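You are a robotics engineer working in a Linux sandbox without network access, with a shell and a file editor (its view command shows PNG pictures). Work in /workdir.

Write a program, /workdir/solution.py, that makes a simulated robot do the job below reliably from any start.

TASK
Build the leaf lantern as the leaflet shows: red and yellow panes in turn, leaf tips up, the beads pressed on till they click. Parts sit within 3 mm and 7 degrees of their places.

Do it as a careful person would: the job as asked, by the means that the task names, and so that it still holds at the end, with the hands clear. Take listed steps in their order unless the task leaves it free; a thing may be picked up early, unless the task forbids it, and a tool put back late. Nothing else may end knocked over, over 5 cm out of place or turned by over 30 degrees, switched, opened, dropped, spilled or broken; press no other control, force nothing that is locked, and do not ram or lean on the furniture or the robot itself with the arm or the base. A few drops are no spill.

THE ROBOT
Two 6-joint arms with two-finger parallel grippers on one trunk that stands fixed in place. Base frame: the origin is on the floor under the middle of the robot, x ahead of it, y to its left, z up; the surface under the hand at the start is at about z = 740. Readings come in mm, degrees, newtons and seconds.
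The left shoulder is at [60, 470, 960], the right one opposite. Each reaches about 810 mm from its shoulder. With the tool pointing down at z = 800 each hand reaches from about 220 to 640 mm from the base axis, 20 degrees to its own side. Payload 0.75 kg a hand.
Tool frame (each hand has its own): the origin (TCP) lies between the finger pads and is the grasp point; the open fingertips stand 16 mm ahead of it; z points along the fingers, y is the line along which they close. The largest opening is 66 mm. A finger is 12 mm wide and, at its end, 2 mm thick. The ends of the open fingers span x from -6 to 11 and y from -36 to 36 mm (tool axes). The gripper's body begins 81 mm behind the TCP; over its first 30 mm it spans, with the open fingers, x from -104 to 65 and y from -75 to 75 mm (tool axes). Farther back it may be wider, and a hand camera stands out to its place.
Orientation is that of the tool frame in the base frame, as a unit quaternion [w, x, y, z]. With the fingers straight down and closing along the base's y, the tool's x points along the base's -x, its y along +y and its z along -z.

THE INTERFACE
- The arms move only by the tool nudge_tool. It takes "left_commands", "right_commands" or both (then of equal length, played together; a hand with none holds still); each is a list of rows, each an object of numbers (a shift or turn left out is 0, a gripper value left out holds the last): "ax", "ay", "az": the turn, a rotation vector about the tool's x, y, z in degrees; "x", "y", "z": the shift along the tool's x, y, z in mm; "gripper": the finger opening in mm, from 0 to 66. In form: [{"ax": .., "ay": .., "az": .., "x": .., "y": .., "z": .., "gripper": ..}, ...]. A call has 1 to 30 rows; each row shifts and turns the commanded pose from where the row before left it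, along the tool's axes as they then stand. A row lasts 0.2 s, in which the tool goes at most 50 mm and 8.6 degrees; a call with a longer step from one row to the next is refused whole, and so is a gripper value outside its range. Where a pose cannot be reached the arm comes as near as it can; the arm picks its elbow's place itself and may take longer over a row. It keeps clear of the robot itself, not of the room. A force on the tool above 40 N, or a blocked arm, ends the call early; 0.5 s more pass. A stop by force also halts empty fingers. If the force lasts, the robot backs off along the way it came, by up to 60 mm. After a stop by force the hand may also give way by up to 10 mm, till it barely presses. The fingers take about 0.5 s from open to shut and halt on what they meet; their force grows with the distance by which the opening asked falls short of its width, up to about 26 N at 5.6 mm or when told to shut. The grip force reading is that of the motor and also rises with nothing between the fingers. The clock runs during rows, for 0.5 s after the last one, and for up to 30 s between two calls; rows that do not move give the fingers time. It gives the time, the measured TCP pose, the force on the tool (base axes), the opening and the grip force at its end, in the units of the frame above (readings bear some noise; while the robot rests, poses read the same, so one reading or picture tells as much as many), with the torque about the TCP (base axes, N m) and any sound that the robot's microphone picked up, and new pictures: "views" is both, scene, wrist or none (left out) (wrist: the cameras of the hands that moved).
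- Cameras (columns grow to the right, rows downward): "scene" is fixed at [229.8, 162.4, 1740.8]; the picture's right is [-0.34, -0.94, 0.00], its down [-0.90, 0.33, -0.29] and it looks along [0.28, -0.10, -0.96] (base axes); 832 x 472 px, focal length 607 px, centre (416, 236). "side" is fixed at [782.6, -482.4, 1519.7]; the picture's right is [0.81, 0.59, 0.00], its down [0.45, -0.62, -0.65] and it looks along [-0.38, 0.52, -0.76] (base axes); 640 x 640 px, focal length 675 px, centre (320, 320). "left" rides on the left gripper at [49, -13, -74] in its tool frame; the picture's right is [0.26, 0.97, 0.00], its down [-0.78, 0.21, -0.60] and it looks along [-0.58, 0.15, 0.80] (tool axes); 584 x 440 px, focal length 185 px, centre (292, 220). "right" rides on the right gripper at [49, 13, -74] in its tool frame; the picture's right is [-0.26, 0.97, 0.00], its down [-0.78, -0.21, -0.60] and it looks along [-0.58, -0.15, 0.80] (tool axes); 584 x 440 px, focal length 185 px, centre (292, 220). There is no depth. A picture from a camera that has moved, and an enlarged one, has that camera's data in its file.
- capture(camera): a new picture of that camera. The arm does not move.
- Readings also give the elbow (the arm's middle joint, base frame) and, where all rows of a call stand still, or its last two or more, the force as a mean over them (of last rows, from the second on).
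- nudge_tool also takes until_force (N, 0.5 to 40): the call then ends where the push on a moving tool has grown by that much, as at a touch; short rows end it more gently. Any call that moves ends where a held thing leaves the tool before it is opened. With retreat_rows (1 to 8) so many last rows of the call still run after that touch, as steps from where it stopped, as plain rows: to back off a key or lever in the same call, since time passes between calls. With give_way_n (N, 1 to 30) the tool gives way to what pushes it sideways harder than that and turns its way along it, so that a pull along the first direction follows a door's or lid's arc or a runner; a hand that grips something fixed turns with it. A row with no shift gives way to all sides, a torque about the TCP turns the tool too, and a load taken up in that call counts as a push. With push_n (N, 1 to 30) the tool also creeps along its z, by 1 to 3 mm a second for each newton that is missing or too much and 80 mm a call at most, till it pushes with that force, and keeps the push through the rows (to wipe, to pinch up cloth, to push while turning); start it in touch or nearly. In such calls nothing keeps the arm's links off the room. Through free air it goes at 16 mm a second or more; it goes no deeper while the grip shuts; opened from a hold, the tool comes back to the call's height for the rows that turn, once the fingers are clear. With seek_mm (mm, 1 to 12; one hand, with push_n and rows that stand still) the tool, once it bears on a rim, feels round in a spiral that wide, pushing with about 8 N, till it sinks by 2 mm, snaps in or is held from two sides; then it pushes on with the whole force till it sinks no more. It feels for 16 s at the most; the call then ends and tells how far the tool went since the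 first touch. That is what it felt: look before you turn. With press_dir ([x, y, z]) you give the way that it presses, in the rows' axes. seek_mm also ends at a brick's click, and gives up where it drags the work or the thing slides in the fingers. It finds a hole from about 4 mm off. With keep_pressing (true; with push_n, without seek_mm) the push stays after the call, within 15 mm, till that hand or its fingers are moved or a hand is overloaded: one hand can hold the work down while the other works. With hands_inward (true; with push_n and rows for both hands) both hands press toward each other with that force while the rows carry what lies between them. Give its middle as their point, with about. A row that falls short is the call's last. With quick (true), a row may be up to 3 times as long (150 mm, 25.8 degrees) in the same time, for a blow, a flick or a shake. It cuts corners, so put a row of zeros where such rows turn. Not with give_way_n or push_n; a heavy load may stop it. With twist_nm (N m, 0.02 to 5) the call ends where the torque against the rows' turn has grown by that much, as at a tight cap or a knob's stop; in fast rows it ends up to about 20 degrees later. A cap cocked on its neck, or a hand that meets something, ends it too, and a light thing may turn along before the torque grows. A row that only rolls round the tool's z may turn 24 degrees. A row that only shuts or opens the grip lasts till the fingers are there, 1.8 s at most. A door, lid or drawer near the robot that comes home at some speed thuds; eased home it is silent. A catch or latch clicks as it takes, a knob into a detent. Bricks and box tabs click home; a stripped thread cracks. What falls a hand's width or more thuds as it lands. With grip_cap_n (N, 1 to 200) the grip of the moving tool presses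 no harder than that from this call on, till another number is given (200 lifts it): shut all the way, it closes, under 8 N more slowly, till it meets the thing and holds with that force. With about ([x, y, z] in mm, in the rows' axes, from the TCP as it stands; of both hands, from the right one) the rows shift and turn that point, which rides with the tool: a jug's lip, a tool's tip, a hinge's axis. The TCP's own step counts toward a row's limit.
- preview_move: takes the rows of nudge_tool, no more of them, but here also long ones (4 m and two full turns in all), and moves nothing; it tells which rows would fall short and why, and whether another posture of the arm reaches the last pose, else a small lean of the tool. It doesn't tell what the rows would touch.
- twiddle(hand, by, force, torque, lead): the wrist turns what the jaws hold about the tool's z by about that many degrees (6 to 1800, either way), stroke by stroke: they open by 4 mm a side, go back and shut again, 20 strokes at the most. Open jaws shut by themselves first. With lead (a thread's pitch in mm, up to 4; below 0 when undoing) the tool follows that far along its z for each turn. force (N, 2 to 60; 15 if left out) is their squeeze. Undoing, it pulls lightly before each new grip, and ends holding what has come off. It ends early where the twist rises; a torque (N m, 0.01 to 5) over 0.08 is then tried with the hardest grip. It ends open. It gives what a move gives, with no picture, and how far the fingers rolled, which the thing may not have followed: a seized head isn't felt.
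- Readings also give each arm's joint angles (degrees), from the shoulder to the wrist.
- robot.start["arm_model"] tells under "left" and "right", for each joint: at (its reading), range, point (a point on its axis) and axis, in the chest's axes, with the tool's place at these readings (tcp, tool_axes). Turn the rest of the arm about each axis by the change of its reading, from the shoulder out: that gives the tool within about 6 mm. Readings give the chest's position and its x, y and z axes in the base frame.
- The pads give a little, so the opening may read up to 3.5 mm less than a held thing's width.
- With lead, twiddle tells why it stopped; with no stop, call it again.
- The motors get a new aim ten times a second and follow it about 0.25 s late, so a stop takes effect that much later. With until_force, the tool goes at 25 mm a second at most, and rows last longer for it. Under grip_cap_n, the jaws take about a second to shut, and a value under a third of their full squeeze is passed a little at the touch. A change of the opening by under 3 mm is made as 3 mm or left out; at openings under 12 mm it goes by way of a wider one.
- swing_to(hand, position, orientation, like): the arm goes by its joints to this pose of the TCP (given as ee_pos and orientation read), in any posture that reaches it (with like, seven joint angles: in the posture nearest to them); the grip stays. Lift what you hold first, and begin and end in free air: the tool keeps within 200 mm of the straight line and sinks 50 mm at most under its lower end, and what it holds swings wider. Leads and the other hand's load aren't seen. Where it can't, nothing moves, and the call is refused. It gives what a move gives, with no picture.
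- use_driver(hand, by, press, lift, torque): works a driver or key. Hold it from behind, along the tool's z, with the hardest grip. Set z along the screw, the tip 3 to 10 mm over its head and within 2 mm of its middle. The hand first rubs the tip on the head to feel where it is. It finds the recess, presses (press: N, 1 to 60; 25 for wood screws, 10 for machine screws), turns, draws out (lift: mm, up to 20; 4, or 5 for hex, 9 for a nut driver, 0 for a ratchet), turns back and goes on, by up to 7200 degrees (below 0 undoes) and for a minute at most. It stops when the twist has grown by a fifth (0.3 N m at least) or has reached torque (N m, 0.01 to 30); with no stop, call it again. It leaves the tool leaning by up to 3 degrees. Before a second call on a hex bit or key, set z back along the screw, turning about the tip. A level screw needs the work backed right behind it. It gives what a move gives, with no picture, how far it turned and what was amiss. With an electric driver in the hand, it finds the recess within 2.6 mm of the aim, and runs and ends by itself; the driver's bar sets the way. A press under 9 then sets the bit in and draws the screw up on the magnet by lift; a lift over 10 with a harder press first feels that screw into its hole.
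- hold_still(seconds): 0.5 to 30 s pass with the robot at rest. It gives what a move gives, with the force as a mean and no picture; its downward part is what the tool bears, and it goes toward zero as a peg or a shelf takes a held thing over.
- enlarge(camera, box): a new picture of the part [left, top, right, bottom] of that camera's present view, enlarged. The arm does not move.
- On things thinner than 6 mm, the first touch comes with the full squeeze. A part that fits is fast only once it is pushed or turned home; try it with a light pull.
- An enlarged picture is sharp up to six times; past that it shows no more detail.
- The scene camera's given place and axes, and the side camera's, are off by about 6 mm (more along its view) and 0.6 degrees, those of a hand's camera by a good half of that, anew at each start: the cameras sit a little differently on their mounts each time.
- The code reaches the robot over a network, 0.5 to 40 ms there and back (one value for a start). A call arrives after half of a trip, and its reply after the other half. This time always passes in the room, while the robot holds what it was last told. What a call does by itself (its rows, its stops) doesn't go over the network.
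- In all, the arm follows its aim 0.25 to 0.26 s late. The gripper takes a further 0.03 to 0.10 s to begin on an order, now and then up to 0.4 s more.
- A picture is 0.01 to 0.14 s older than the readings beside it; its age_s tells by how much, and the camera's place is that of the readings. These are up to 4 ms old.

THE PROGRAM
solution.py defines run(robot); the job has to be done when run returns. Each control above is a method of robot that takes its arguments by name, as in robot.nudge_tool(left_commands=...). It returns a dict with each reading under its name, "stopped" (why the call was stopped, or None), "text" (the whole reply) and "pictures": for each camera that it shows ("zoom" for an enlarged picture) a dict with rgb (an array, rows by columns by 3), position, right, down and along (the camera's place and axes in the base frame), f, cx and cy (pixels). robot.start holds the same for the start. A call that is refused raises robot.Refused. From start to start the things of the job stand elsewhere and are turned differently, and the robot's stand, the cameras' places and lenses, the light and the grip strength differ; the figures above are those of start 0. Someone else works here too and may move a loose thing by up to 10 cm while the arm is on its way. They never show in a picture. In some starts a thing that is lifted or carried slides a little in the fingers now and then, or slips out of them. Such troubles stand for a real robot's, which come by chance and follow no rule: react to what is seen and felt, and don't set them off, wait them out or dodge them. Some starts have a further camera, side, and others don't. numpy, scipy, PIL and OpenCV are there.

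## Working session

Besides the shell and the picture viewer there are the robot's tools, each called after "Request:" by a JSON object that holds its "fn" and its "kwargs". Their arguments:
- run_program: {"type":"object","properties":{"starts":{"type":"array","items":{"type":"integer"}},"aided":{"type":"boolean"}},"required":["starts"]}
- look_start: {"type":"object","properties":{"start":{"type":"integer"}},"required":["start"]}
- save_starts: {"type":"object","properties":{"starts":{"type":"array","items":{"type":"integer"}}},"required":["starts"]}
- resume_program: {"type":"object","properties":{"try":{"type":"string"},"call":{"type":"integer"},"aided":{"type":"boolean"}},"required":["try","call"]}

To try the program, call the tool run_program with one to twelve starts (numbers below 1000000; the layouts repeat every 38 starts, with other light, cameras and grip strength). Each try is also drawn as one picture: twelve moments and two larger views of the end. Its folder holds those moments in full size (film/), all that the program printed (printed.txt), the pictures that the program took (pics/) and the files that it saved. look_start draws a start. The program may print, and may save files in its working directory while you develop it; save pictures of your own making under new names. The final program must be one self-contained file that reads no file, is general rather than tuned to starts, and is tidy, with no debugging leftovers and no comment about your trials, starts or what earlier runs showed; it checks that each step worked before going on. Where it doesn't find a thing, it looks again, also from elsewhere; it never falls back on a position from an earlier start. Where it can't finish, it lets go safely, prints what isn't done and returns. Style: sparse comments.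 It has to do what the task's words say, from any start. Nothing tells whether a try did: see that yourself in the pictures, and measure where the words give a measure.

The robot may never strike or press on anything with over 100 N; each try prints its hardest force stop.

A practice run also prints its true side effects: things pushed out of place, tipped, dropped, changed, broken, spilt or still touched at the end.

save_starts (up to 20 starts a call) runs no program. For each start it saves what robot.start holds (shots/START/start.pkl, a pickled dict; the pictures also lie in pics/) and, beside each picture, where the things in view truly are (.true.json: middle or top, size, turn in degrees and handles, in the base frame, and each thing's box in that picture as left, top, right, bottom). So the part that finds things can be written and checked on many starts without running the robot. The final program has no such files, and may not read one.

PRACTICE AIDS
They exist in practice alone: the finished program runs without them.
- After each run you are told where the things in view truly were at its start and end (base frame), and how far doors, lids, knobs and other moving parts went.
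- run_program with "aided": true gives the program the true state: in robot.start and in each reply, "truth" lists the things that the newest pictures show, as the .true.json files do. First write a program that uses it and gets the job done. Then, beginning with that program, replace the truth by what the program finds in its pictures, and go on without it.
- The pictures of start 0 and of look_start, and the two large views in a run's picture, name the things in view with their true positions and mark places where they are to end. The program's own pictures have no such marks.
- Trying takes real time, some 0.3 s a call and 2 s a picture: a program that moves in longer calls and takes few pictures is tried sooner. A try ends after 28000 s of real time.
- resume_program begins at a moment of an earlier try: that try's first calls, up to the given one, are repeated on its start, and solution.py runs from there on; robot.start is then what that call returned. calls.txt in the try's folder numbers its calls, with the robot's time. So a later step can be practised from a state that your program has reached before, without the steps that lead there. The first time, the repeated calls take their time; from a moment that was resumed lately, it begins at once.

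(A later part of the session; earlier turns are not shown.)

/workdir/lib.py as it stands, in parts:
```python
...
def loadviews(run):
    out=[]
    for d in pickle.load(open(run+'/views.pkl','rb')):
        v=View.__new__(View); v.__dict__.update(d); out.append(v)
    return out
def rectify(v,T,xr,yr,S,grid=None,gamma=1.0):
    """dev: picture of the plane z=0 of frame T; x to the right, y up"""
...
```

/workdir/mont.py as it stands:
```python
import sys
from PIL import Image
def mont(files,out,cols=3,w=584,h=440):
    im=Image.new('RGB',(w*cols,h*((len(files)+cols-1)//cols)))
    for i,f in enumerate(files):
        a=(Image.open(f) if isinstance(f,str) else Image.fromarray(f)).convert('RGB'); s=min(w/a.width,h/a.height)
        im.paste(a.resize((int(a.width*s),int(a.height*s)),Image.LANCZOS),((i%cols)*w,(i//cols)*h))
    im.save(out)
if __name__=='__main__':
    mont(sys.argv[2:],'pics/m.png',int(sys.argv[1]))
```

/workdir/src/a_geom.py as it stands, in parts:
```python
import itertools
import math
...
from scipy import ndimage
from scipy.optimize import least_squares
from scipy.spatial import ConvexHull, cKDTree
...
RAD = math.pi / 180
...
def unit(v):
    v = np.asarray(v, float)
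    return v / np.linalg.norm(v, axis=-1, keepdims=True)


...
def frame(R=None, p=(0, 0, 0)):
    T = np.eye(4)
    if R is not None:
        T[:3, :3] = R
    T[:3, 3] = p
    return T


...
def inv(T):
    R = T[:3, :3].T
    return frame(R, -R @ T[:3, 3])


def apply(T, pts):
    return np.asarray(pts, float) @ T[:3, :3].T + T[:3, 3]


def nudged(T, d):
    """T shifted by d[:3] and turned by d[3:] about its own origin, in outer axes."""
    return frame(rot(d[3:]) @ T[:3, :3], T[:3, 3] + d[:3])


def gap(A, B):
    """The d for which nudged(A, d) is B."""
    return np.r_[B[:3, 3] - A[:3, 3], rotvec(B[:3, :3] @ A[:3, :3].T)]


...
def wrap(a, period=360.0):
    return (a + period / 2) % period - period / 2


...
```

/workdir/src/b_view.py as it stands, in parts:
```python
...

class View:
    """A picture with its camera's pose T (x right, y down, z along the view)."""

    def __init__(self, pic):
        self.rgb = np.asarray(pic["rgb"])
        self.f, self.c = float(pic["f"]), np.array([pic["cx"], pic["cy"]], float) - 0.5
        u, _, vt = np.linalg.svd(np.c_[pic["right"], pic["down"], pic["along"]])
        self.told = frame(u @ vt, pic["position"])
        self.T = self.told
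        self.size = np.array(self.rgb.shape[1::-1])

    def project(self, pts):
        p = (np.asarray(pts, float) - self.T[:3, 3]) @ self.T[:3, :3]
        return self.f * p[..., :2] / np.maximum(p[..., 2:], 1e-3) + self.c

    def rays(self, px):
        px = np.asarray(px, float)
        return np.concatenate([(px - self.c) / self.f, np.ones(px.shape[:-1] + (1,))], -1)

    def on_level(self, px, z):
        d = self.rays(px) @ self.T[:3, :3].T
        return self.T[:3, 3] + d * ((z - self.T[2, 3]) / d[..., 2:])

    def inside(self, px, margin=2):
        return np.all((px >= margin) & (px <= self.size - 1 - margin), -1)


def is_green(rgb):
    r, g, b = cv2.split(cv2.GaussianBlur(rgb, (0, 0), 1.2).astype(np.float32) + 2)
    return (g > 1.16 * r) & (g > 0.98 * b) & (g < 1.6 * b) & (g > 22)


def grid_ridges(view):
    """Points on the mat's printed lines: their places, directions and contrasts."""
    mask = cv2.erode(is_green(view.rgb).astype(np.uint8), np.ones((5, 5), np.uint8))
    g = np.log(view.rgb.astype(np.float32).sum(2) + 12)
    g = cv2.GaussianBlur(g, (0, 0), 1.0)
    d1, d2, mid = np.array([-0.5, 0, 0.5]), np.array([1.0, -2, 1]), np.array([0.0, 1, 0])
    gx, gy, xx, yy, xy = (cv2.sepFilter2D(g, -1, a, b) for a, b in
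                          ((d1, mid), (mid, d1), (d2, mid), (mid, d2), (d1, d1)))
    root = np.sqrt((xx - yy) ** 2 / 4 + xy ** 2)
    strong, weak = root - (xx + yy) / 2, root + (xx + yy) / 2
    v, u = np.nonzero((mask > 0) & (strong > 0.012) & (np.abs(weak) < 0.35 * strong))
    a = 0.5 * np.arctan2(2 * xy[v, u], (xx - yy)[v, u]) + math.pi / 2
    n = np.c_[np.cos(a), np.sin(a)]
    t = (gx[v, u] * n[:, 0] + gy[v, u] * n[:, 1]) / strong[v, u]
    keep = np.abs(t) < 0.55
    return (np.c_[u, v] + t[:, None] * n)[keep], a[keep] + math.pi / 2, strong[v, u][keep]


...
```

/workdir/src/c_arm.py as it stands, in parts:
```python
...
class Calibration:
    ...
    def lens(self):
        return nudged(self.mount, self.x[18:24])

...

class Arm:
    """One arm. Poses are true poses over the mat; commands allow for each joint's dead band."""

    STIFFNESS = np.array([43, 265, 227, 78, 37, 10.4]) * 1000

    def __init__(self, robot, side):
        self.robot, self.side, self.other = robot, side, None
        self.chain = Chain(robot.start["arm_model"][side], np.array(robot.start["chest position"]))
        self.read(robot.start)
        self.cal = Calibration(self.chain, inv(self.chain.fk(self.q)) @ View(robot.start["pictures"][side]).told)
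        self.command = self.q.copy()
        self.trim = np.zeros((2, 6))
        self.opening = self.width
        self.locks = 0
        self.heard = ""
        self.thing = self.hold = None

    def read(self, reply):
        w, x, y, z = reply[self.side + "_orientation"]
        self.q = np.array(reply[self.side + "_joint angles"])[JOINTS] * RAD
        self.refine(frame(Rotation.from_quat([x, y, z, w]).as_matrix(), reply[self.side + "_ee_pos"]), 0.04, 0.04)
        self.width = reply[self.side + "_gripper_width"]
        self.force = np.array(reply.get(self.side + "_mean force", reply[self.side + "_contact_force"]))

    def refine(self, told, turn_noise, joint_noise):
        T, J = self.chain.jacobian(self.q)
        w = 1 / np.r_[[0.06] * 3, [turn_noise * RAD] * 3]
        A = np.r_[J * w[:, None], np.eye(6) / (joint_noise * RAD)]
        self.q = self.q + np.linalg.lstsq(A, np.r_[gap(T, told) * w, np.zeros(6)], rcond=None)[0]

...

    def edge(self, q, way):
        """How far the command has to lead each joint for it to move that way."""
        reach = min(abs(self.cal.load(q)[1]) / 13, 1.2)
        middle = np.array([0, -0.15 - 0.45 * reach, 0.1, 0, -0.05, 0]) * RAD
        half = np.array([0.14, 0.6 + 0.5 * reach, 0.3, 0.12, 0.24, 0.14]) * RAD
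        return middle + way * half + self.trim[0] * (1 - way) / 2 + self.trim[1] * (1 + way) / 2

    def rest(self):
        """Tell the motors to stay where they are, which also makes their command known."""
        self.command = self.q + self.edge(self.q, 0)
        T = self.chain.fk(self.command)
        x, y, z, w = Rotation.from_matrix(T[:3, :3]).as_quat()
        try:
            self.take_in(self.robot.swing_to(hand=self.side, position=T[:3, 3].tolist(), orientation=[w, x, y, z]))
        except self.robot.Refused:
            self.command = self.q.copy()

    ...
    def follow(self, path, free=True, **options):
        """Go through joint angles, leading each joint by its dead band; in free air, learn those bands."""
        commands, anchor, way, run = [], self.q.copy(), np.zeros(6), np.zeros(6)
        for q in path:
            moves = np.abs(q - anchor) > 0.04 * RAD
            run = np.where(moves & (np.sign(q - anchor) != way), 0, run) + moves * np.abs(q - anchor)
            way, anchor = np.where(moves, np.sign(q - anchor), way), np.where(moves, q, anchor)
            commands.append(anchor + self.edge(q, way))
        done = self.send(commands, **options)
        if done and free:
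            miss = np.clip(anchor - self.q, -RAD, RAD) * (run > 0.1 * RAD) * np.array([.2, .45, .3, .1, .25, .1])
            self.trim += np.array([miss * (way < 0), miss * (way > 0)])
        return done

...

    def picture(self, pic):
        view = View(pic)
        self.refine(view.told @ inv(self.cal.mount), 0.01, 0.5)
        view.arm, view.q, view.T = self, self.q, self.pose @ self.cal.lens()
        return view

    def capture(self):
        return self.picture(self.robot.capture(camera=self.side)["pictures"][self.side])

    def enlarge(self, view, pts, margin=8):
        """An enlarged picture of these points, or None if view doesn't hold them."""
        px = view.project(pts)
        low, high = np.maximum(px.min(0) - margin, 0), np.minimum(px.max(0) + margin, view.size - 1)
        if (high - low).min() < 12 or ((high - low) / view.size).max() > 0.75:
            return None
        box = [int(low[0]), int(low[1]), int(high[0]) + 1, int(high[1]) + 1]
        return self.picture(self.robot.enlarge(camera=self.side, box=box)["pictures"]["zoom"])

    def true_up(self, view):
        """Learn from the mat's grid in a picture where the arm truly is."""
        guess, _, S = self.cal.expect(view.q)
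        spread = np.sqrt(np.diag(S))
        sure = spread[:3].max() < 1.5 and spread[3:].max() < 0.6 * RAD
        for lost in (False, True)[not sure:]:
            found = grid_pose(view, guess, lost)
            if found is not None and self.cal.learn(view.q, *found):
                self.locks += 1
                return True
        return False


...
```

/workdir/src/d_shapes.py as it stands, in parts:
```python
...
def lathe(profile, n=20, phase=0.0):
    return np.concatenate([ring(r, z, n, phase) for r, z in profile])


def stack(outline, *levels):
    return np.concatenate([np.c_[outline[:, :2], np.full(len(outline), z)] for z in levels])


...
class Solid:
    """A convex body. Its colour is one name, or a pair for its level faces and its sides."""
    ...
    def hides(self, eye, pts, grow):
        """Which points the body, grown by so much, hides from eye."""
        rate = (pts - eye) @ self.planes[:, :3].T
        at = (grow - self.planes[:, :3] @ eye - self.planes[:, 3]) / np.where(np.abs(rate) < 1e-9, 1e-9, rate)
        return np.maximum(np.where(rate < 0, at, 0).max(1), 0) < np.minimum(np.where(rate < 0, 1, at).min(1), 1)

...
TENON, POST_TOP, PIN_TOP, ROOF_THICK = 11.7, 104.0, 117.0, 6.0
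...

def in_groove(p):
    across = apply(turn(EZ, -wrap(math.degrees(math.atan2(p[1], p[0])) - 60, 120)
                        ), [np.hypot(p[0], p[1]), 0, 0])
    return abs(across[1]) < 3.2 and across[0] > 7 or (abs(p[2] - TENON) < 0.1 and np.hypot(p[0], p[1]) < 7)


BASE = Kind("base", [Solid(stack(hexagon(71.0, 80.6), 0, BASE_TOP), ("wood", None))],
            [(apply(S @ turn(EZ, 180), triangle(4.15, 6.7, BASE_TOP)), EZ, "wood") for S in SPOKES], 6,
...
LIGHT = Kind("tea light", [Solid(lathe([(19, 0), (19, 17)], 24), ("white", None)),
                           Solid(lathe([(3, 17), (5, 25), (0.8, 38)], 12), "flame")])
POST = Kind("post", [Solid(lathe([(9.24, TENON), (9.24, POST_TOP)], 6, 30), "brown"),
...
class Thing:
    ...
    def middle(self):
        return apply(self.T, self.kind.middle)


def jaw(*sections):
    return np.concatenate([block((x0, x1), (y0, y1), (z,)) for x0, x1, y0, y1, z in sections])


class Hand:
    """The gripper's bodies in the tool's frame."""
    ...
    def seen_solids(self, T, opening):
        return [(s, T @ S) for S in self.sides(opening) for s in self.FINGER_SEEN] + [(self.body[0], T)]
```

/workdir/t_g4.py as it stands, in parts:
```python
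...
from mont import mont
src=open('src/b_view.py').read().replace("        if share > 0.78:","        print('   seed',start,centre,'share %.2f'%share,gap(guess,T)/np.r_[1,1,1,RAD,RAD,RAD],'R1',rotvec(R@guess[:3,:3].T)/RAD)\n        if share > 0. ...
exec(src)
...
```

```bash
cd /workdir; python3 - <<'E'
import re
s=open('src/c_arm.py').read()
s=s.replace('''class Arm:
    """One arm.''','''class Bands:
    """How far a command has to lead each joint to move it one way: a regression on the joint's load."""

    LOADS = np.array([1, 13, 6, 1.5, 1.5, 1])
    SPREAD = np.outer([.08, .3, .15, .08, .12, .08], [1, 1, .7, .7]) * RAD
    NOISE = np.array([.12, .15, .14, .3, .2, .3]) * RAD

    def __init__(self):
        self.x = np.array([[0, 0, .14, 0], [-.15, -.45, .6, .5], [.1, 0, .3, 0],
                           [0, 0, .12, 0], [-.05, 0, .24, 0], [0, 0, .14, 0]]) * RAD
        self.P = np.array([np.diag(s ** 2) for s in self.SPREAD])

    def terms(self, load, way):
        load, way = load / self.LOADS, way * np.ones(6)
        return np.c_[np.ones(6), load, way, way * np.abs(load)]

    def lead(self, load, way):
        return (self.terms(load, way) * self.x).sum(1)

    def learn(self, load, way, miss, moved):
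        for j, h in enumerate(self.terms(load, way)):
            if moved[j]:
                P = self.P[j] + np.diag((self.SPREAD[j] * 0.04) ** 2)
                gain = P @ h / (h @ P @ h + self.NOISE[j] ** 2)
                self.x[j] += gain * np.clip(miss[j], -4 * self.NOISE[j], 4 * self.NOISE[j])
                self.P[j] = P - np.outer(gain, h @ P)


class Arm:
    """One arm.''')
s=s.replace("        self.trim = np.zeros((2, 6))\n","        self.bands, self.hand = Bands(), Hand(side)\n")
a=s.index("    def edge(self, q, way):"); b=s.index("    def rest(self):")
s=s[:a]+'''    def edge(self, q, way):
        return self.bands.lead(self.cal.load(q), way)

'''+s[b:]
a=s.index("            miss = np.clip(anchor"); b=s.index("        return done")
s=s[:a]+"            self.bands.learn(self.cal.load(anchor), way, anchor - self.q, run > 0.15 * RAD)\n"+s[b:]
open('src/c_arm.py','w').write(s)
s=open('src/d_shapes.py').read()
a=s.index("def in_groove"); b=s.index("BASE = Kind")
s=s[:a]+'''def in_groove(p):
    radius, off = np.hypot(p[0], p[1]), wrap(math.degrees(math.atan2(p[1], p[0])) - 60, 120)
    return radius > 7 and abs(off) < 22 or radius < 7 and abs(p[2] - TENON) < 0.1


'''+s[b:]
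open('src/d_shapes.py','w').write(s)
E
cat > t5.py <<'E'
from lib import *
from mont import mont
def soft(x, low, high): return np.clip((x - low) / (high - low), 0, 1)
TINTS = {
    "green": lambda r, y, l: soft(r, -.08, -.2) * soft(y, -.08, .02),
    "wood": lambda r, y, l: soft(l, .1, .45) * soft(r, -.18, -.05) * soft(r, .42, .28) * soft(y, .9, .6),
    "white": lambda r, y, l: soft(l, .2, .55) * soft(r, -.2, -.1) * soft(y + r, .24, .12),
    "brown": lambda r, y, l: soft(l, .15, -.25) * soft(r, .05, .2) * soft(r, .9, .65) * soft(y, 1, .7),
    "black": lambda r, y, l: soft(l, -.4, -.9) * soft(r, .4, .2),
    "orange": lambda r, y, l: soft(l, -.75, -.4) * soft(r, .26, .4) * soft(y, .2, .35) * soft(y, 1.7, 1.3),
    "red": lambda r, y, l: soft(r, .45, .7) * soft(y - r, -.1, -.3) * soft(l, -1.3, -.9),
    "yellow": lambda r, y, l: soft(y - r, .5, .9) * soft(l, -.9, -.5),
}
COL=dict(green=(0,120,0),wood=(200,200,120),white=(255,255,255),brown=(255,0,255),black=(0,0,255),orange=(255,120,0),red=(255,0,0),yellow=(255,255,0))
ims=[]
for s,k in ((4,3),(7,11),(8,5),(11,9),(15,0),(16,11)):
    v=loadviews('runs/016_start%d'%s)[k]
    f=cv2.GaussianBlur(v.rgb,(0,0),0.7).astype(np.float32)+4
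    l=np.log(f.mean(2)); l-=np.median(l[is_green(v.rgb)])
    r,y=np.log(f[...,0]/f[...,1]),np.log(f[...,1]/f[...,2])
    o=np.zeros(v.rgb.shape)
    for n,t in TINTS.items():
        m=t(r,y,l)[...,None]; o=o*(1-m)+m*COL[n]
    ims+=[v.rgb,o.astype(np.uint8)]
mont(ims,'pics/m.png',4,480,360)
E
python3 t5.py
```

```text
(no output)
```

View /workdir/pics/m.png

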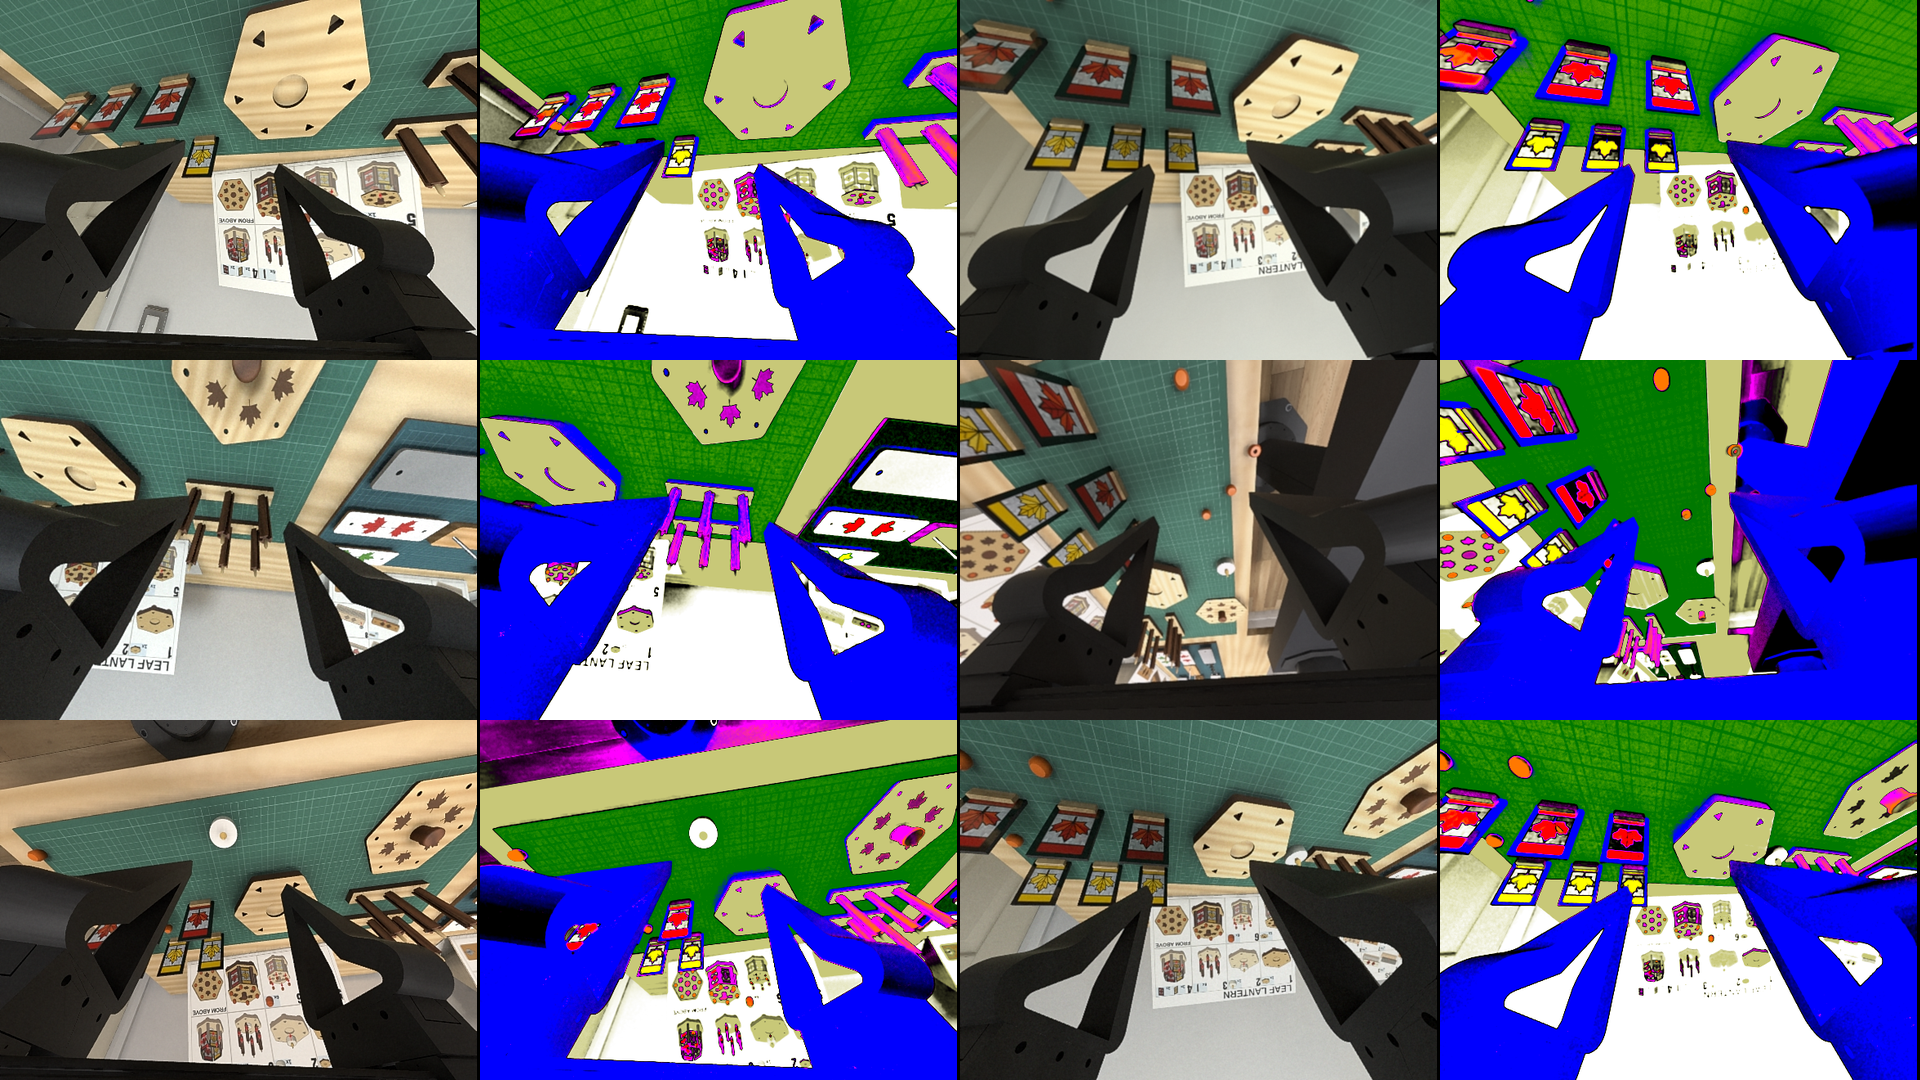

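```bash
cd /workdir; python3 - <<'E'
s=open('src/b_view.py').read()
a=s.index("class View:"); b=s.index("def grid_ridges")
s=s[:a]+'''def soft(x, low, high):
    return np.clip((x - low) / (high - low), 0, 1)


def tones(rgb):
    """Logarithms of red over green, green over blue, and brightness."""
    r, g, b = np.moveaxis(rgb.astype(np.float32) + 4, -1, 0)
    return np.stack([np.log(r / g), np.log(g / b), np.log((r + g + b) / 3)], -1)


TINTS = {
    "green": lambda r, y, v: soft(r, -.08, -.2) * soft(y, -.08, .02),
    "wood": lambda r, y, v: soft(v, .1, .45) * soft(r, -.18, -.05) * soft(r, .42, .28) * soft(y, .9, .6),
    "white": lambda r, y, v: soft(v, .2, .55) * soft(r, -.2, -.1) * soft(y + r, .24, .12),
    "brown": lambda r, y, v: soft(v, .3, -.1) * soft(r, .03, .16) * soft(r, .9, .65) * soft(y, 1, .7),
    "black": lambda r, y, v: soft(v, -.3, -.8) * soft(r, .4, .2),
    "dark": lambda r, y, v: soft(v, -.2, -.8),
    "orange": lambda r, y, v: soft(v, -.85, -.5) * soft(r, .22, .36) * soft(y, .17, .32) * soft(y, 1.7, 1.3),
    "red": lambda r, y, v: soft(r, .45, .7) * soft(y - r, -.1, -.3) * soft(v, -1.3, -.9),
    "yellow": lambda r, y, v: soft(y - r, .5, .9) * soft(v, -.9, -.5),
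}


def is_green(rgb):
    r, g, b = cv2.split(cv2.GaussianBlur(rgb, (0, 0), 1.2).astype(np.float32) + 2)
    return (g > 1.16 * r) & (g > 0.98 * b) & (g < 1.6 * b) & (g > 22)


class View:
    """A picture with its camera's pose T (x right, y down, z along the view)."""

    def __init__(self, pic):
        self.rgb = np.asarray(pic["rgb"])
        self.smooth = cv2.GaussianBlur(self.rgb, (0, 0), 0.7)
        self.f, self.c = float(pic["f"]), np.array([pic["cx"], pic["cy"]], float) - 0.5
        u, _, vt = np.linalg.svd(np.c_[pic["right"], pic["down"], pic["along"]])
        self.T = self.told = frame(u @ vt, pic["position"])
        self.size = np.array(self.rgb.shape[1::-1])
        self.tone, self.free = np.array([0, 0, 4.6]), None

    def balance(self, tone):
        """Take the colour cast and the exposure from the mat, if enough of it shows."""
        mat = self.smooth[::3, ::3][is_green(self.rgb)[::3, ::3]]
        self.tone = tone if len(mat) < 800 else (np.median(tones(mat), 0) - (-0.4, 0.13, 0)) * (0.6, 0.6, 1)

    def mask(self, solids):
        """Note which parts of the picture these bodies leave free."""
        px = np.stack(np.meshgrid(np.arange(2, self.size[0], 4), np.arange(2, self.size[1], 4)), -1)
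        far, hidden = apply(self.T, 900 * self.rays(px.reshape(-1, 2))), False
        for solid, T in solids:
            hidden = hidden | solid.hides(apply(inv(T), self.T[:3, 3]), apply(inv(T), far), 1.2)
        self.free = ~hidden.reshape(px.shape[:2])

    def local(self, pts):
        return (np.asarray(pts, float) - self.T[:3, 3]) @ self.T[:3, :3]

    def project(self, pts):
        p = self.local(pts)
        return self.f * p[..., :2] / np.maximum(p[..., 2:], 1e-3) + self.c

    def rays(self, px):
        px = np.asarray(px, float)
        return np.concatenate([(px - self.c) / self.f, np.ones(px.shape[:-1] + (1,))], -1)

    def shows(self, px):
        at = np.clip(px, 3, self.size - 5)
        cell = (at // 4).astype(int)
        return (at == px).all(-1) & self.free[cell[..., 1], cell[..., 0]]

    def colours(self, px):
        px = np.clip(px, 0, self.size - 1).astype(np.float32)
        return cv2.remap(self.smooth, px[..., 0], px[..., 1], cv2.INTER_LINEAR)

    def tint(self, name, rgb):
        return TINTS[name](*np.moveaxis(tones(rgb) - self.tone.astype(np.float32), -1, 0))


'''+s[b:]
open('src/b_view.py','w').write(s)
s=open('src/c_arm.py').read()
a=s.index("    def picture(self, pic):"); b=s.index("    def true_up")
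s=s[:a]+'''    def picture(self, pic):
        view = View(pic)
        self.refine(view.told @ inv(self.cal.mount), 0.01, 0.5)
        view.q, view.T = self.q, self.pose @ self.cal.lens()
        view.mask(self.hand.seen_solids(self.pose, self.width + (1 if self.thing else 0)))
        return view

    def capture(self):
        view = self.picture(self.robot.capture(camera=self.side)["pictures"][self.side])
        view.balance(self.tone)
        view.locked, self.tone = self.true_up(view), view.tone
        view.T = self.pose @ self.cal.lens()
        return view

    def enlarge(self, view, pts, margin=8):
        """An enlarged picture of these points, or None if view doesn't hold them or that gains little."""
        px = view.project(pts)
        low = np.maximum(px.min(0) - margin, 0).astype(int)
        high = np.minimum(px.max(0) + margin, view.size - 1).astype(int) + 1
        if (high - low).min() < 12 or ((high - low) / view.size).max() > 0.7:
            return None
        zoom = self.picture(self.robot.enlarge(camera=self.side, box=np.r_[low, high].tolist())["pictures"]["zoom"])
        px = np.stack(np.meshgrid(*np.linspace(10, zoom.size - 10, 30).T), -1)
        same = view.colours(view.project(apply(view.T, zoom.rays(px))))
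        zoom.tone = view.tone + np.median(tones(zoom.colours(px)) - tones(same), (0, 1))
        return zoom

'''+s[b:]
s=s.replace("        self.locks = 0\n","        self.locks, self.tone = 0, np.array([0, 0, 4.6])\n")
open('src/c_arm.py','w').write(s)
s=open('src/d_shapes.py').read()
s=s.replace('''Solid(lathe([(3, 17), (5, 25), (0.8, 38)], 12), "flame")''','''Solid(lathe([(3, 17), (5, 25), (0.8, 38)], 8))''')
s=s.replace('''        return apply(self.T, self.kind.middle)
''','''        return apply(self.T, self.kind.middle)

    @property
    def solids(self):
        return [(solid, self.T) for solid in self.kind.solids]
''')
open('src/d_shapes.py','w').write(s)
E
cat > src/e_sight.py <<'E'


# ---------------------------------------------------------------- sight

Fit = collections.namedtuple("Fit", "T cov share count")
SCATTER = np.random.default_rng(0).normal(size=(1500, 6))


def doubt(shifts, turns, R=np.eye(3)):
    """The covariance of a pose from its spreads, in mm and degrees, along the axes R."""
    root = np.kron(np.eye(2), R[:3, :3]) * np.r_[shifts, np.array(turns) * RAD]
    return root @ root.T + np.diag([1e-4] * 3 + [1e-8] * 3)


def hidden(eye, pts, solids, grow):
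    out = np.zeros(len(pts), bool)
    rays = unit(pts - eye)
    for solid, T in solids:
        to = apply(T, solid.middle) - eye
        near = np.nonzero((to @ to - (rays @ to) ** 2 < (solid.radius + 1) ** 2) & ~out)[0]
        if len(near):
            out[near] = solid.hides(apply(inv(T), eye), apply(inv(T), pts[near]), grow)
    return out


def outline(view, things, blockers):
    """Points on the things' edges that the view shows: places, normals in the picture, and inner colours."""
    eye, parts = view.T[:3, 3], []
    for thing in things:
        kind, sight = thing.kind, apply(inv(thing.T), eye) - thing.kind.at
        rows = ((kind.face * sight).sum(1) > 0) & ((kind.beyond * sight).sum(1) <= 0)
        at = apply(thing.T, kind.at)
        rows = np.nonzero(rows & view.shows(view.project(at)))[0]
        others = blockers + [s for t in things if t is not thing for s in t.solids]
        rows = rows[~hidden(eye, at[rows], thing.solids, -0.3) & ~hidden(eye, at[rows], others, 0.8)]
        R = thing.T[:3, :3].T
        parts.append((at[rows], kind.along[rows] @ R, kind.inward[rows] @ R, kind.colour[rows]))
    at, along, inward, colour = map(np.concatenate, zip(*parts))
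    px = view.project(at)
    normal = unit((view.project(at + along * 0.1) - px) @ [[0, 1], [-1, 0]] + 1e-12)
    normal *= np.where(((view.project(at + inward * 0.1) - px) * normal).sum(1) > 0, -1, 1)[:, None]
    return at, normal, colour


def crossings(view, px, normal, colour, reach):
    """Along each normal, the likeliest places where its colour ends, and how likely they are."""
    steps = np.arange(-reach - 3, reach + 4)
    rgb = view.colours(px[:, None] + steps[:, None] * normal[:, None])
    member = np.zeros(rgb.shape[:2])
    for name in set(colour):
        member[colour == name] = view.tint(name, rgb[colour == name])
    rgb = rgb.astype(np.float32)
    slope = np.linalg.norm(rgb[:, 2:] - rgb[:, :-2], axis=2)[:, 1:-1]
    before, here, after = slope[:, :-2], slope[:, 1:-1], slope[:, 2:]
    inner = np.maximum.reduce([member[:, :-6], member[:, 1:-5], member[:, 2:-4]])
    outer = np.minimum(member[:, 6:], member[:, 5:-1])
    contrast = here / (rgb[:, 3:-3].mean(2) + 30)
    worth = (here >= before) * (here > after) * soft(contrast, 0.04, 0.2) * inner * (1 - 0.7 * outer)
    place = steps[3:-3] + np.clip((after - before) / (4 * here - 2 * before - 2 * after + 1e-6), -1, 1)
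    best = np.argsort(-worth * (1 - 0.4 * np.abs(steps[3:-3]) / reach), 1)[:, :4]
    return np.take_along_axis(place, best, 1), np.take_along_axis(worth, best, 1)


def evidence(views, things, blockers, centre, search):
    """For each edge point: its shift by a change of pose, the crossings near it, and their noise, in pixels."""
    parts = []
    for view in views:
        at, normal, colour = outline(view, things, blockers)
        if len(at):
            p = view.local(at)
            grad = np.c_[normal, -(normal * p[:, :2]).sum(1) / p[:, 2]] * view.f / p[:, 2:] @ view.T[:3, :3].T
            J = np.c_[grad, np.cross(at - centre, grad)]
            noise = np.hypot(0.45, 0.18 * np.linalg.norm(grad, axis=1))
            reach = int(min(np.max(2.5 * np.sqrt(((J @ search) * J).sum(1)) + 3 * noise) + 2, 90))
            parts.append((J, *crossings(view, view.project(at), normal, colour, reach), noise))
    return [np.concatenate(p) for p in zip(*parts)]


def fit(things, views, blockers, F, prior, rounds=3):
    """Move the things as one with the frame F, to where their outlines lie on the pictures' edges."""
    T, search, hold = F, prior, np.linalg.inv(prior)
    for n in range(rounds):
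        moved = [Thing(t.kind, T @ inv(F) @ t.T) for t in things]
        found = evidence(views, moved, blockers, T[:3, 3], search)
        if not found or len(found[0]) < 8:
            return Fit(F, prior, 0.0, 0)
        J, place, worth, noise = found
        spread, gone = np.sqrt(((J @ search) * J).sum(1)), gap(F, T)
        step, rows, fineness = np.zeros(7), np.arange(len(J)), 0.3
        if np.median(spread / noise) > 3:
            some = rows[::1 + len(rows) // 160]
            for scale, fineness in ((1.2, 0.3), (0.35, 0.12)):
                trials = step[:6] + scale * SCATTER @ np.linalg.cholesky(search).T
                e = (place[some] - (trials @ J[some].T)[..., None]) / np.hypot(fineness * spread, 2 * noise)[some, None]
                score = (worth[some] / (1 + e * e)).max(2).mean(1)
                step[:6] = trials[np.argmax(score - 0.004 * (((trials + gone) @ hold) * (trials + gone)).sum(1))]
        # The seventh unknown is how much larger than life blur and glare make things look.
        A = np.c_[J, np.ones(len(J))]
        for share in np.array([1, 1, 0.6, 0.6, 0.3, 0.3, 0, 0, 0]) * fineness:
            width = np.hypot(share * spread, 2 * noise)
            e = place - (A @ step)[:, None]
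            weight = worth / (1 + (e / width[:, None]) ** 2) ** 2
            e, weight = e[rows, weight.argmax(1)], weight.max(1)
            w = weight / width ** 2
            H = (A.T * w) @ A + block_diag(hold, 4)
            step += np.linalg.solve(H, (A.T * w) @ e - np.r_[hold @ (gone + step[:6]), 4 * step[6]])
        T, cov = nudged(T, step[:6]), np.linalg.inv(H)[:6, :6]
        search = cov + prior * 0.03 / (n + 1) ** 2
    return Fit(T, cov, float(np.minimum(weight * 2, 1).mean()), len(J))


def mosaic(views, colour, z, xs, ys, known=()):
    """How much each place of a level has a colour, over the views that show it, and how well it is seen."""
    pts = np.stack([*np.meshgrid(xs, ys, indexing="ij"), np.full((len(xs), len(ys)), float(z))], -1)
    total, seen = np.zeros(pts.shape[:2]), np.zeros(pts.shape[:2])
    for view in views:
        px, covered = view.project(pts), np.zeros(view.size[::-1], np.uint8)
        for solid, T in known:
            corners = apply(T, solid.points)
            if view.local(corners)[:, 2].min() > 5:
                cv2.fillConvexPoly(covered, cv2.convexHull(view.project(corners).round().astype(np.int32)), 1)
        cell = np.clip(px, 0, view.size - 1).astype(int)
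        free = view.shows(px) & (cv2.dilate(covered, np.ones((3, 3), np.uint8))[cell[..., 1], cell[..., 0]] == 0)
        weight = free * np.minimum(1, 220 / np.linalg.norm(pts - view.T[:3, 3], axis=-1)) ** 3
        total += weight * view.tint(colour, view.colours(px))
        seen += weight
    return total / (seen + 0.05), seen


def peaks(score, xs, ys, apart, floor, most):
    score, found = score.copy(), []
    while score.max() > floor and len(found) < most:
        i, j = np.unravel_index(score.argmax(), score.shape)
        found.append((xs[i], ys[j], score[i, j]))
        score[np.hypot(*np.meshgrid(xs - xs[i], ys - ys[j], indexing="ij")) < apart] = 0
    return found
E
sed -i 's/^import itertools$/import collections\nimport itertools/; s/^from scipy.optimize import least_squares$/from scipy.linalg import block_diag/' src/a_geom.py
python3 - <<'E'
s=open('/workdir/lib.py').read()
s=s.replace("v.__dict__.update(d); out.append(v)","""v.__dict__.update(d); out.append(v)
        if not hasattr(v,'smooth'):
            v.smooth=cv2.GaussianBlur(v.rgb,(0,0),0.7); v.balance(np.array([0,0,4.6])); v.mask(_H[v.side].seen_solids(v.tool,v.width))""")
s+='''_H={k:Hand(k) for k in ('left','right')}
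def overlay(v,things,blockers=(),S=1,crop=None):
    """dev: outline points drawn on the picture"""
    im=cv2.resize(v.rgb,None,fx=S,fy=S,interpolation=cv2.INTER_CUBIC)
    at,n,c=outline(v,things,list(blockers)); px=(v.project(at)+0.5)*S-0.5
    for p in px: cv2.circle(im,tuple((p*16).astype(int).tolist()),12,(0,255,255),-1,cv2.LINE_AA,4)
    if crop is not None and len(px):
        lo=np.maximum(px.min(0)-crop,0).astype(int); hi=(px.max(0)+crop).astype(int); im=im[lo[1]:hi[1],lo[0]:hi[0]]
    return np.ascontiguousarray(im)
'''
open('/workdir/lib.py','w').write(s)
E
cat > t5.py <<'E'
from lib import *
from mont import mont
ims=[]
for s in (11,16):
    t=time.time(); V=loadviews('runs/016_start%d'%s); print('load',time.time()-t)
    xs,ys=np.arange(200,750,2.),np.arange(-520,620,2.)
    for c,zs in (('green',[0]),('wood',[29]),('brown',[30,55,80,100]),('red',[18,75]),('orange',[8]),('white',[17])):
        t=time.time(); m=np.min([mosaic(V,c,z,xs,ys)[0] for z in zs],0); print(c,round(time.time()-t,2),end=' ')
        ims.append(np.ascontiguousarray((m[::-1,::-1,None]*[255,255,255]).astype(np.uint8)))
mont(ims,'pics/m.png',3,570,275)
E
python3 t5.py
```

```text
load 0.373248815536499
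green 0.41 wood 0.41 brown 1.65 red 0.8 orange 0.4 white 0.41 load 0.3307478427886963
green 0.34 wood 0.35 brown 1.43 red 0.69 orange 0.34 white 0.35 
```

View /workdir/pics/m.png

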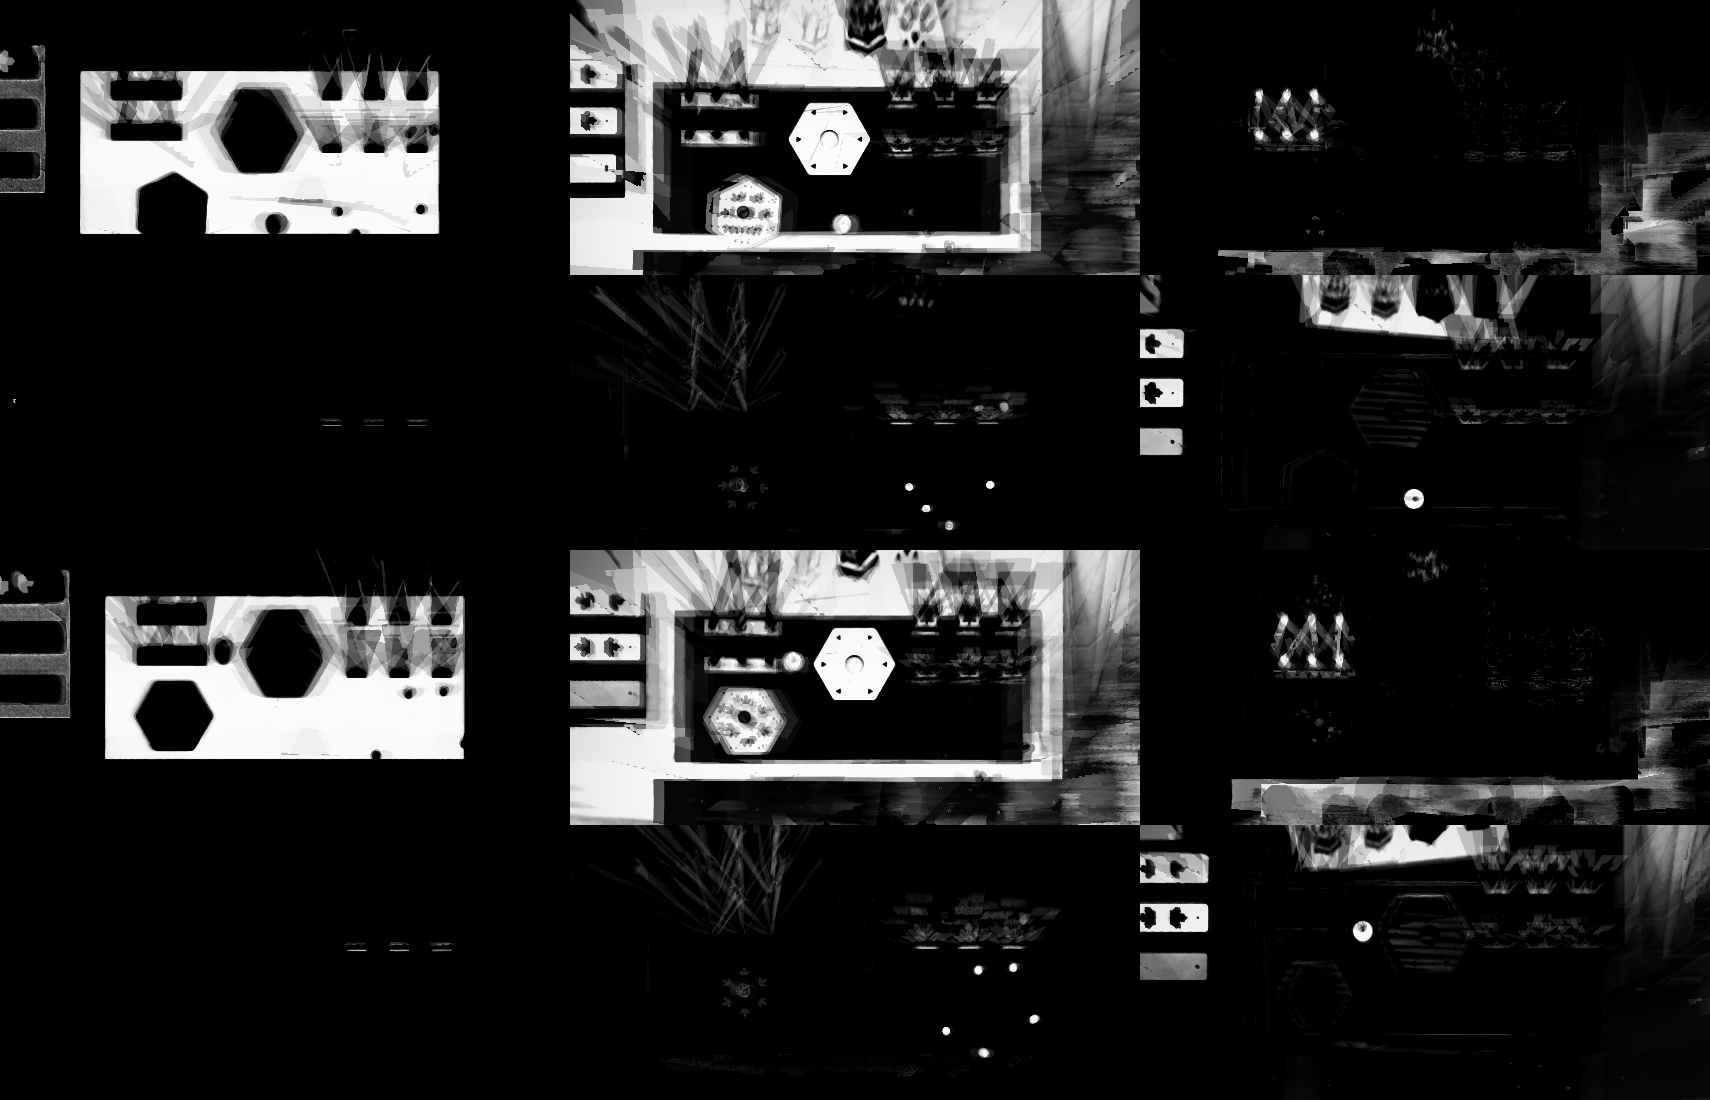

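```bash
cd /workdir; cat > t5.py <<'E'
from lib import *
for s in (4,7,8,11,15,16):
    V=loadviews('runs/016_start%d'%s)
    xs,ys=np.arange(200,750,2.),np.arange(-520,620,2.)
    g=mosaic(V,'green',0,xs,ys)[0]>0.5
    lab,n=ndimage.label(ndimage.binary_opening(g,iterations=2)); big=lab==np.argmax(np.bincount(lab[lab>0]))
    i,j=np.nonzero(big); back=xs[i.max()]
    print(s,'mat',xs[i.min()],back,ys[j.min()],ys[j.max()],end=' ')
    # triangulate features between views
    sift=cv2.SIFT_create(2500); F=[]
    for v in V:
        k,d=sift.detectAndCompute(cv2.resize(cv2.cvtColor(v.rgb,cv2.COLOR_RGB2GRAY),None,fx=2,fy=2,interpolation=cv2.INTER_CUBIC),None); p=(np.array([x.pt for x in k])-0.5)/2; m=v.shows(p); F.append((p[m],d[m]))
    pts=[]
    for a in range(16):
        for b in range(a):
            if np.linalg.norm(V[a].T[:3,3]-V[b].T[:3,3])<70: continue
            for m,m2 in cv2.BFMatcher().knnMatch(F[a][1],F[b][1],2):
                if m.distance>0.7*m2.distance: continue
                da=unit(V[a].T[:3,:3]@V[a].rays(F[a][0][m.queryIdx])); db=unit(V[b].T[:3,:3]@V[b].rays(F[b][0][m.trainIdx]))
                t,res=np.linalg.lstsq(np.c_[da,-db],V[b].T[:3,3]-V[a].T[:3,3],rcond=None)[:2]
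                if len(res) and res[0]<4 and t.min()>0: pts.append(V[a].T[:3,3]+t[0]*da)
    pts=np.array(pts); pts=pts[(pts[:,0]>back+5)&(pts[:,0]<back+250)&(pts[:,2]>5)&(pts[:,1]<ys[j.max()]-50)]
    best=None; rng=np.random.default_rng(0)
    for _ in range(2000):
        q=pts[rng.choice(len(pts),3,replace=False)]; c=np.linalg.lstsq(np.c_[np.ones(3),q[:,1:]],q[:,0],rcond=None)[0]
        inl=np.abs(np.c_[np.ones(len(pts)),pts[:,1:]]@c-pts[:,0])<3
        if best is None or inl.sum()>best.sum(): best=inl
    q=pts[best]; c=np.linalg.lstsq(np.c_[np.ones(len(q)),q[:,1:]],q[:,0],rcond=None)[0]
    print(len(q),'x-back at z=0',np.round(c[0]+c[1]*np.array([q[:,1].min(),q[:,1].max()])-back),'y',q[:,1].min().round(),q[:,1].max().round(),'slope',c[2].round(2),'zmax',q[:,2].max().round())
E
python3 t5.py
```

```text
4 mat 282.0 608.0 -258.0 458.0 690 x-back at z=0 [75. 21.] y -81.0 331.0 slope 0.58 zmax 238.0
7 mat 282.0 608.0 -258.0 458.0 640 x-back at z=0 [65. 24.] y -36.0 377.0 slope 0.58 zmax 249.0
8 mat 332.0 656.0 -358.0 360.0 525 x-back at z=0 [63. 34.] y -276.0 129.0 slope 0.58 zmax 253.0
11 mat 282.0 608.0 -258.0 458.0 1163 x-back at z=0 [39. 71.] y -127.0 275.0 slope 0.58 zmax 253.0
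15 mat 282.0 606.0 -158.0 558.0 611 x-back at z=0 [74. 56.] y -41.0 356.0 slope 0.58 zmax 245.0
16 mat 332.0 656.0 -308.0 408.0 1109 x-back at z=0 [81. 32.] y -118.0 304.0 slope 0.57 zmax 254.0
```

```bash
cd /workdir; ls runs/0{04,07,08,09,10,11,12,13,14,15}_start9/pics runs/00{5,6}*/pics | grep -c zoom; for d in runs/00[4-9]* runs/01[0-5]*; do echo $d $(ls $d/pics | grep zoom.png | tr '\n' ' ' | sed 's/_zoom.png//g'); done; ls runs/00[1-3]*/pics | grep zoom.png | wc -l; python3 mont.py 5 $(ls runs/009_start9/pics/*zoom.png runs/010_start9/pics/*zoom.png | head -15); python3 -c "
from PIL import Image
i=Image.open('/workdir/pics/m.png'); i.resize((i.width*6//10,i.height*6//10),Image.LANCZOS).save('/workdir/pics/m.png')"
```

```text
180
runs/004_start1
runs/004_start12
runs/004_start3
runs/004_start9
runs/005_start1
runs/005_start3
runs/006_start1
runs/006_start3
runs/007_start9 051 052 053 061 062 063 071 072 073 084 085 093 094 102 103 111 112 122 123 131
runs/008_start9
runs/009_start9 042 044 047 049 051 054 056 058 061 063 066 069 071 074 076 079 081
runs/010_start9 043 047 055 056 064
runs/011_start9 066 067 069 070 073 074 076 077 080 095 099 102 105 110 114
runs/012_start9 070 073 077 080 085 090
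runs/013_start9 091 096 100 103 105 111 119 126 127 131 132 143 144 150 159 163 170 171 173 174
runs/014_start9 038 042 043 292 295 301 303
runs/015_start9
13
```

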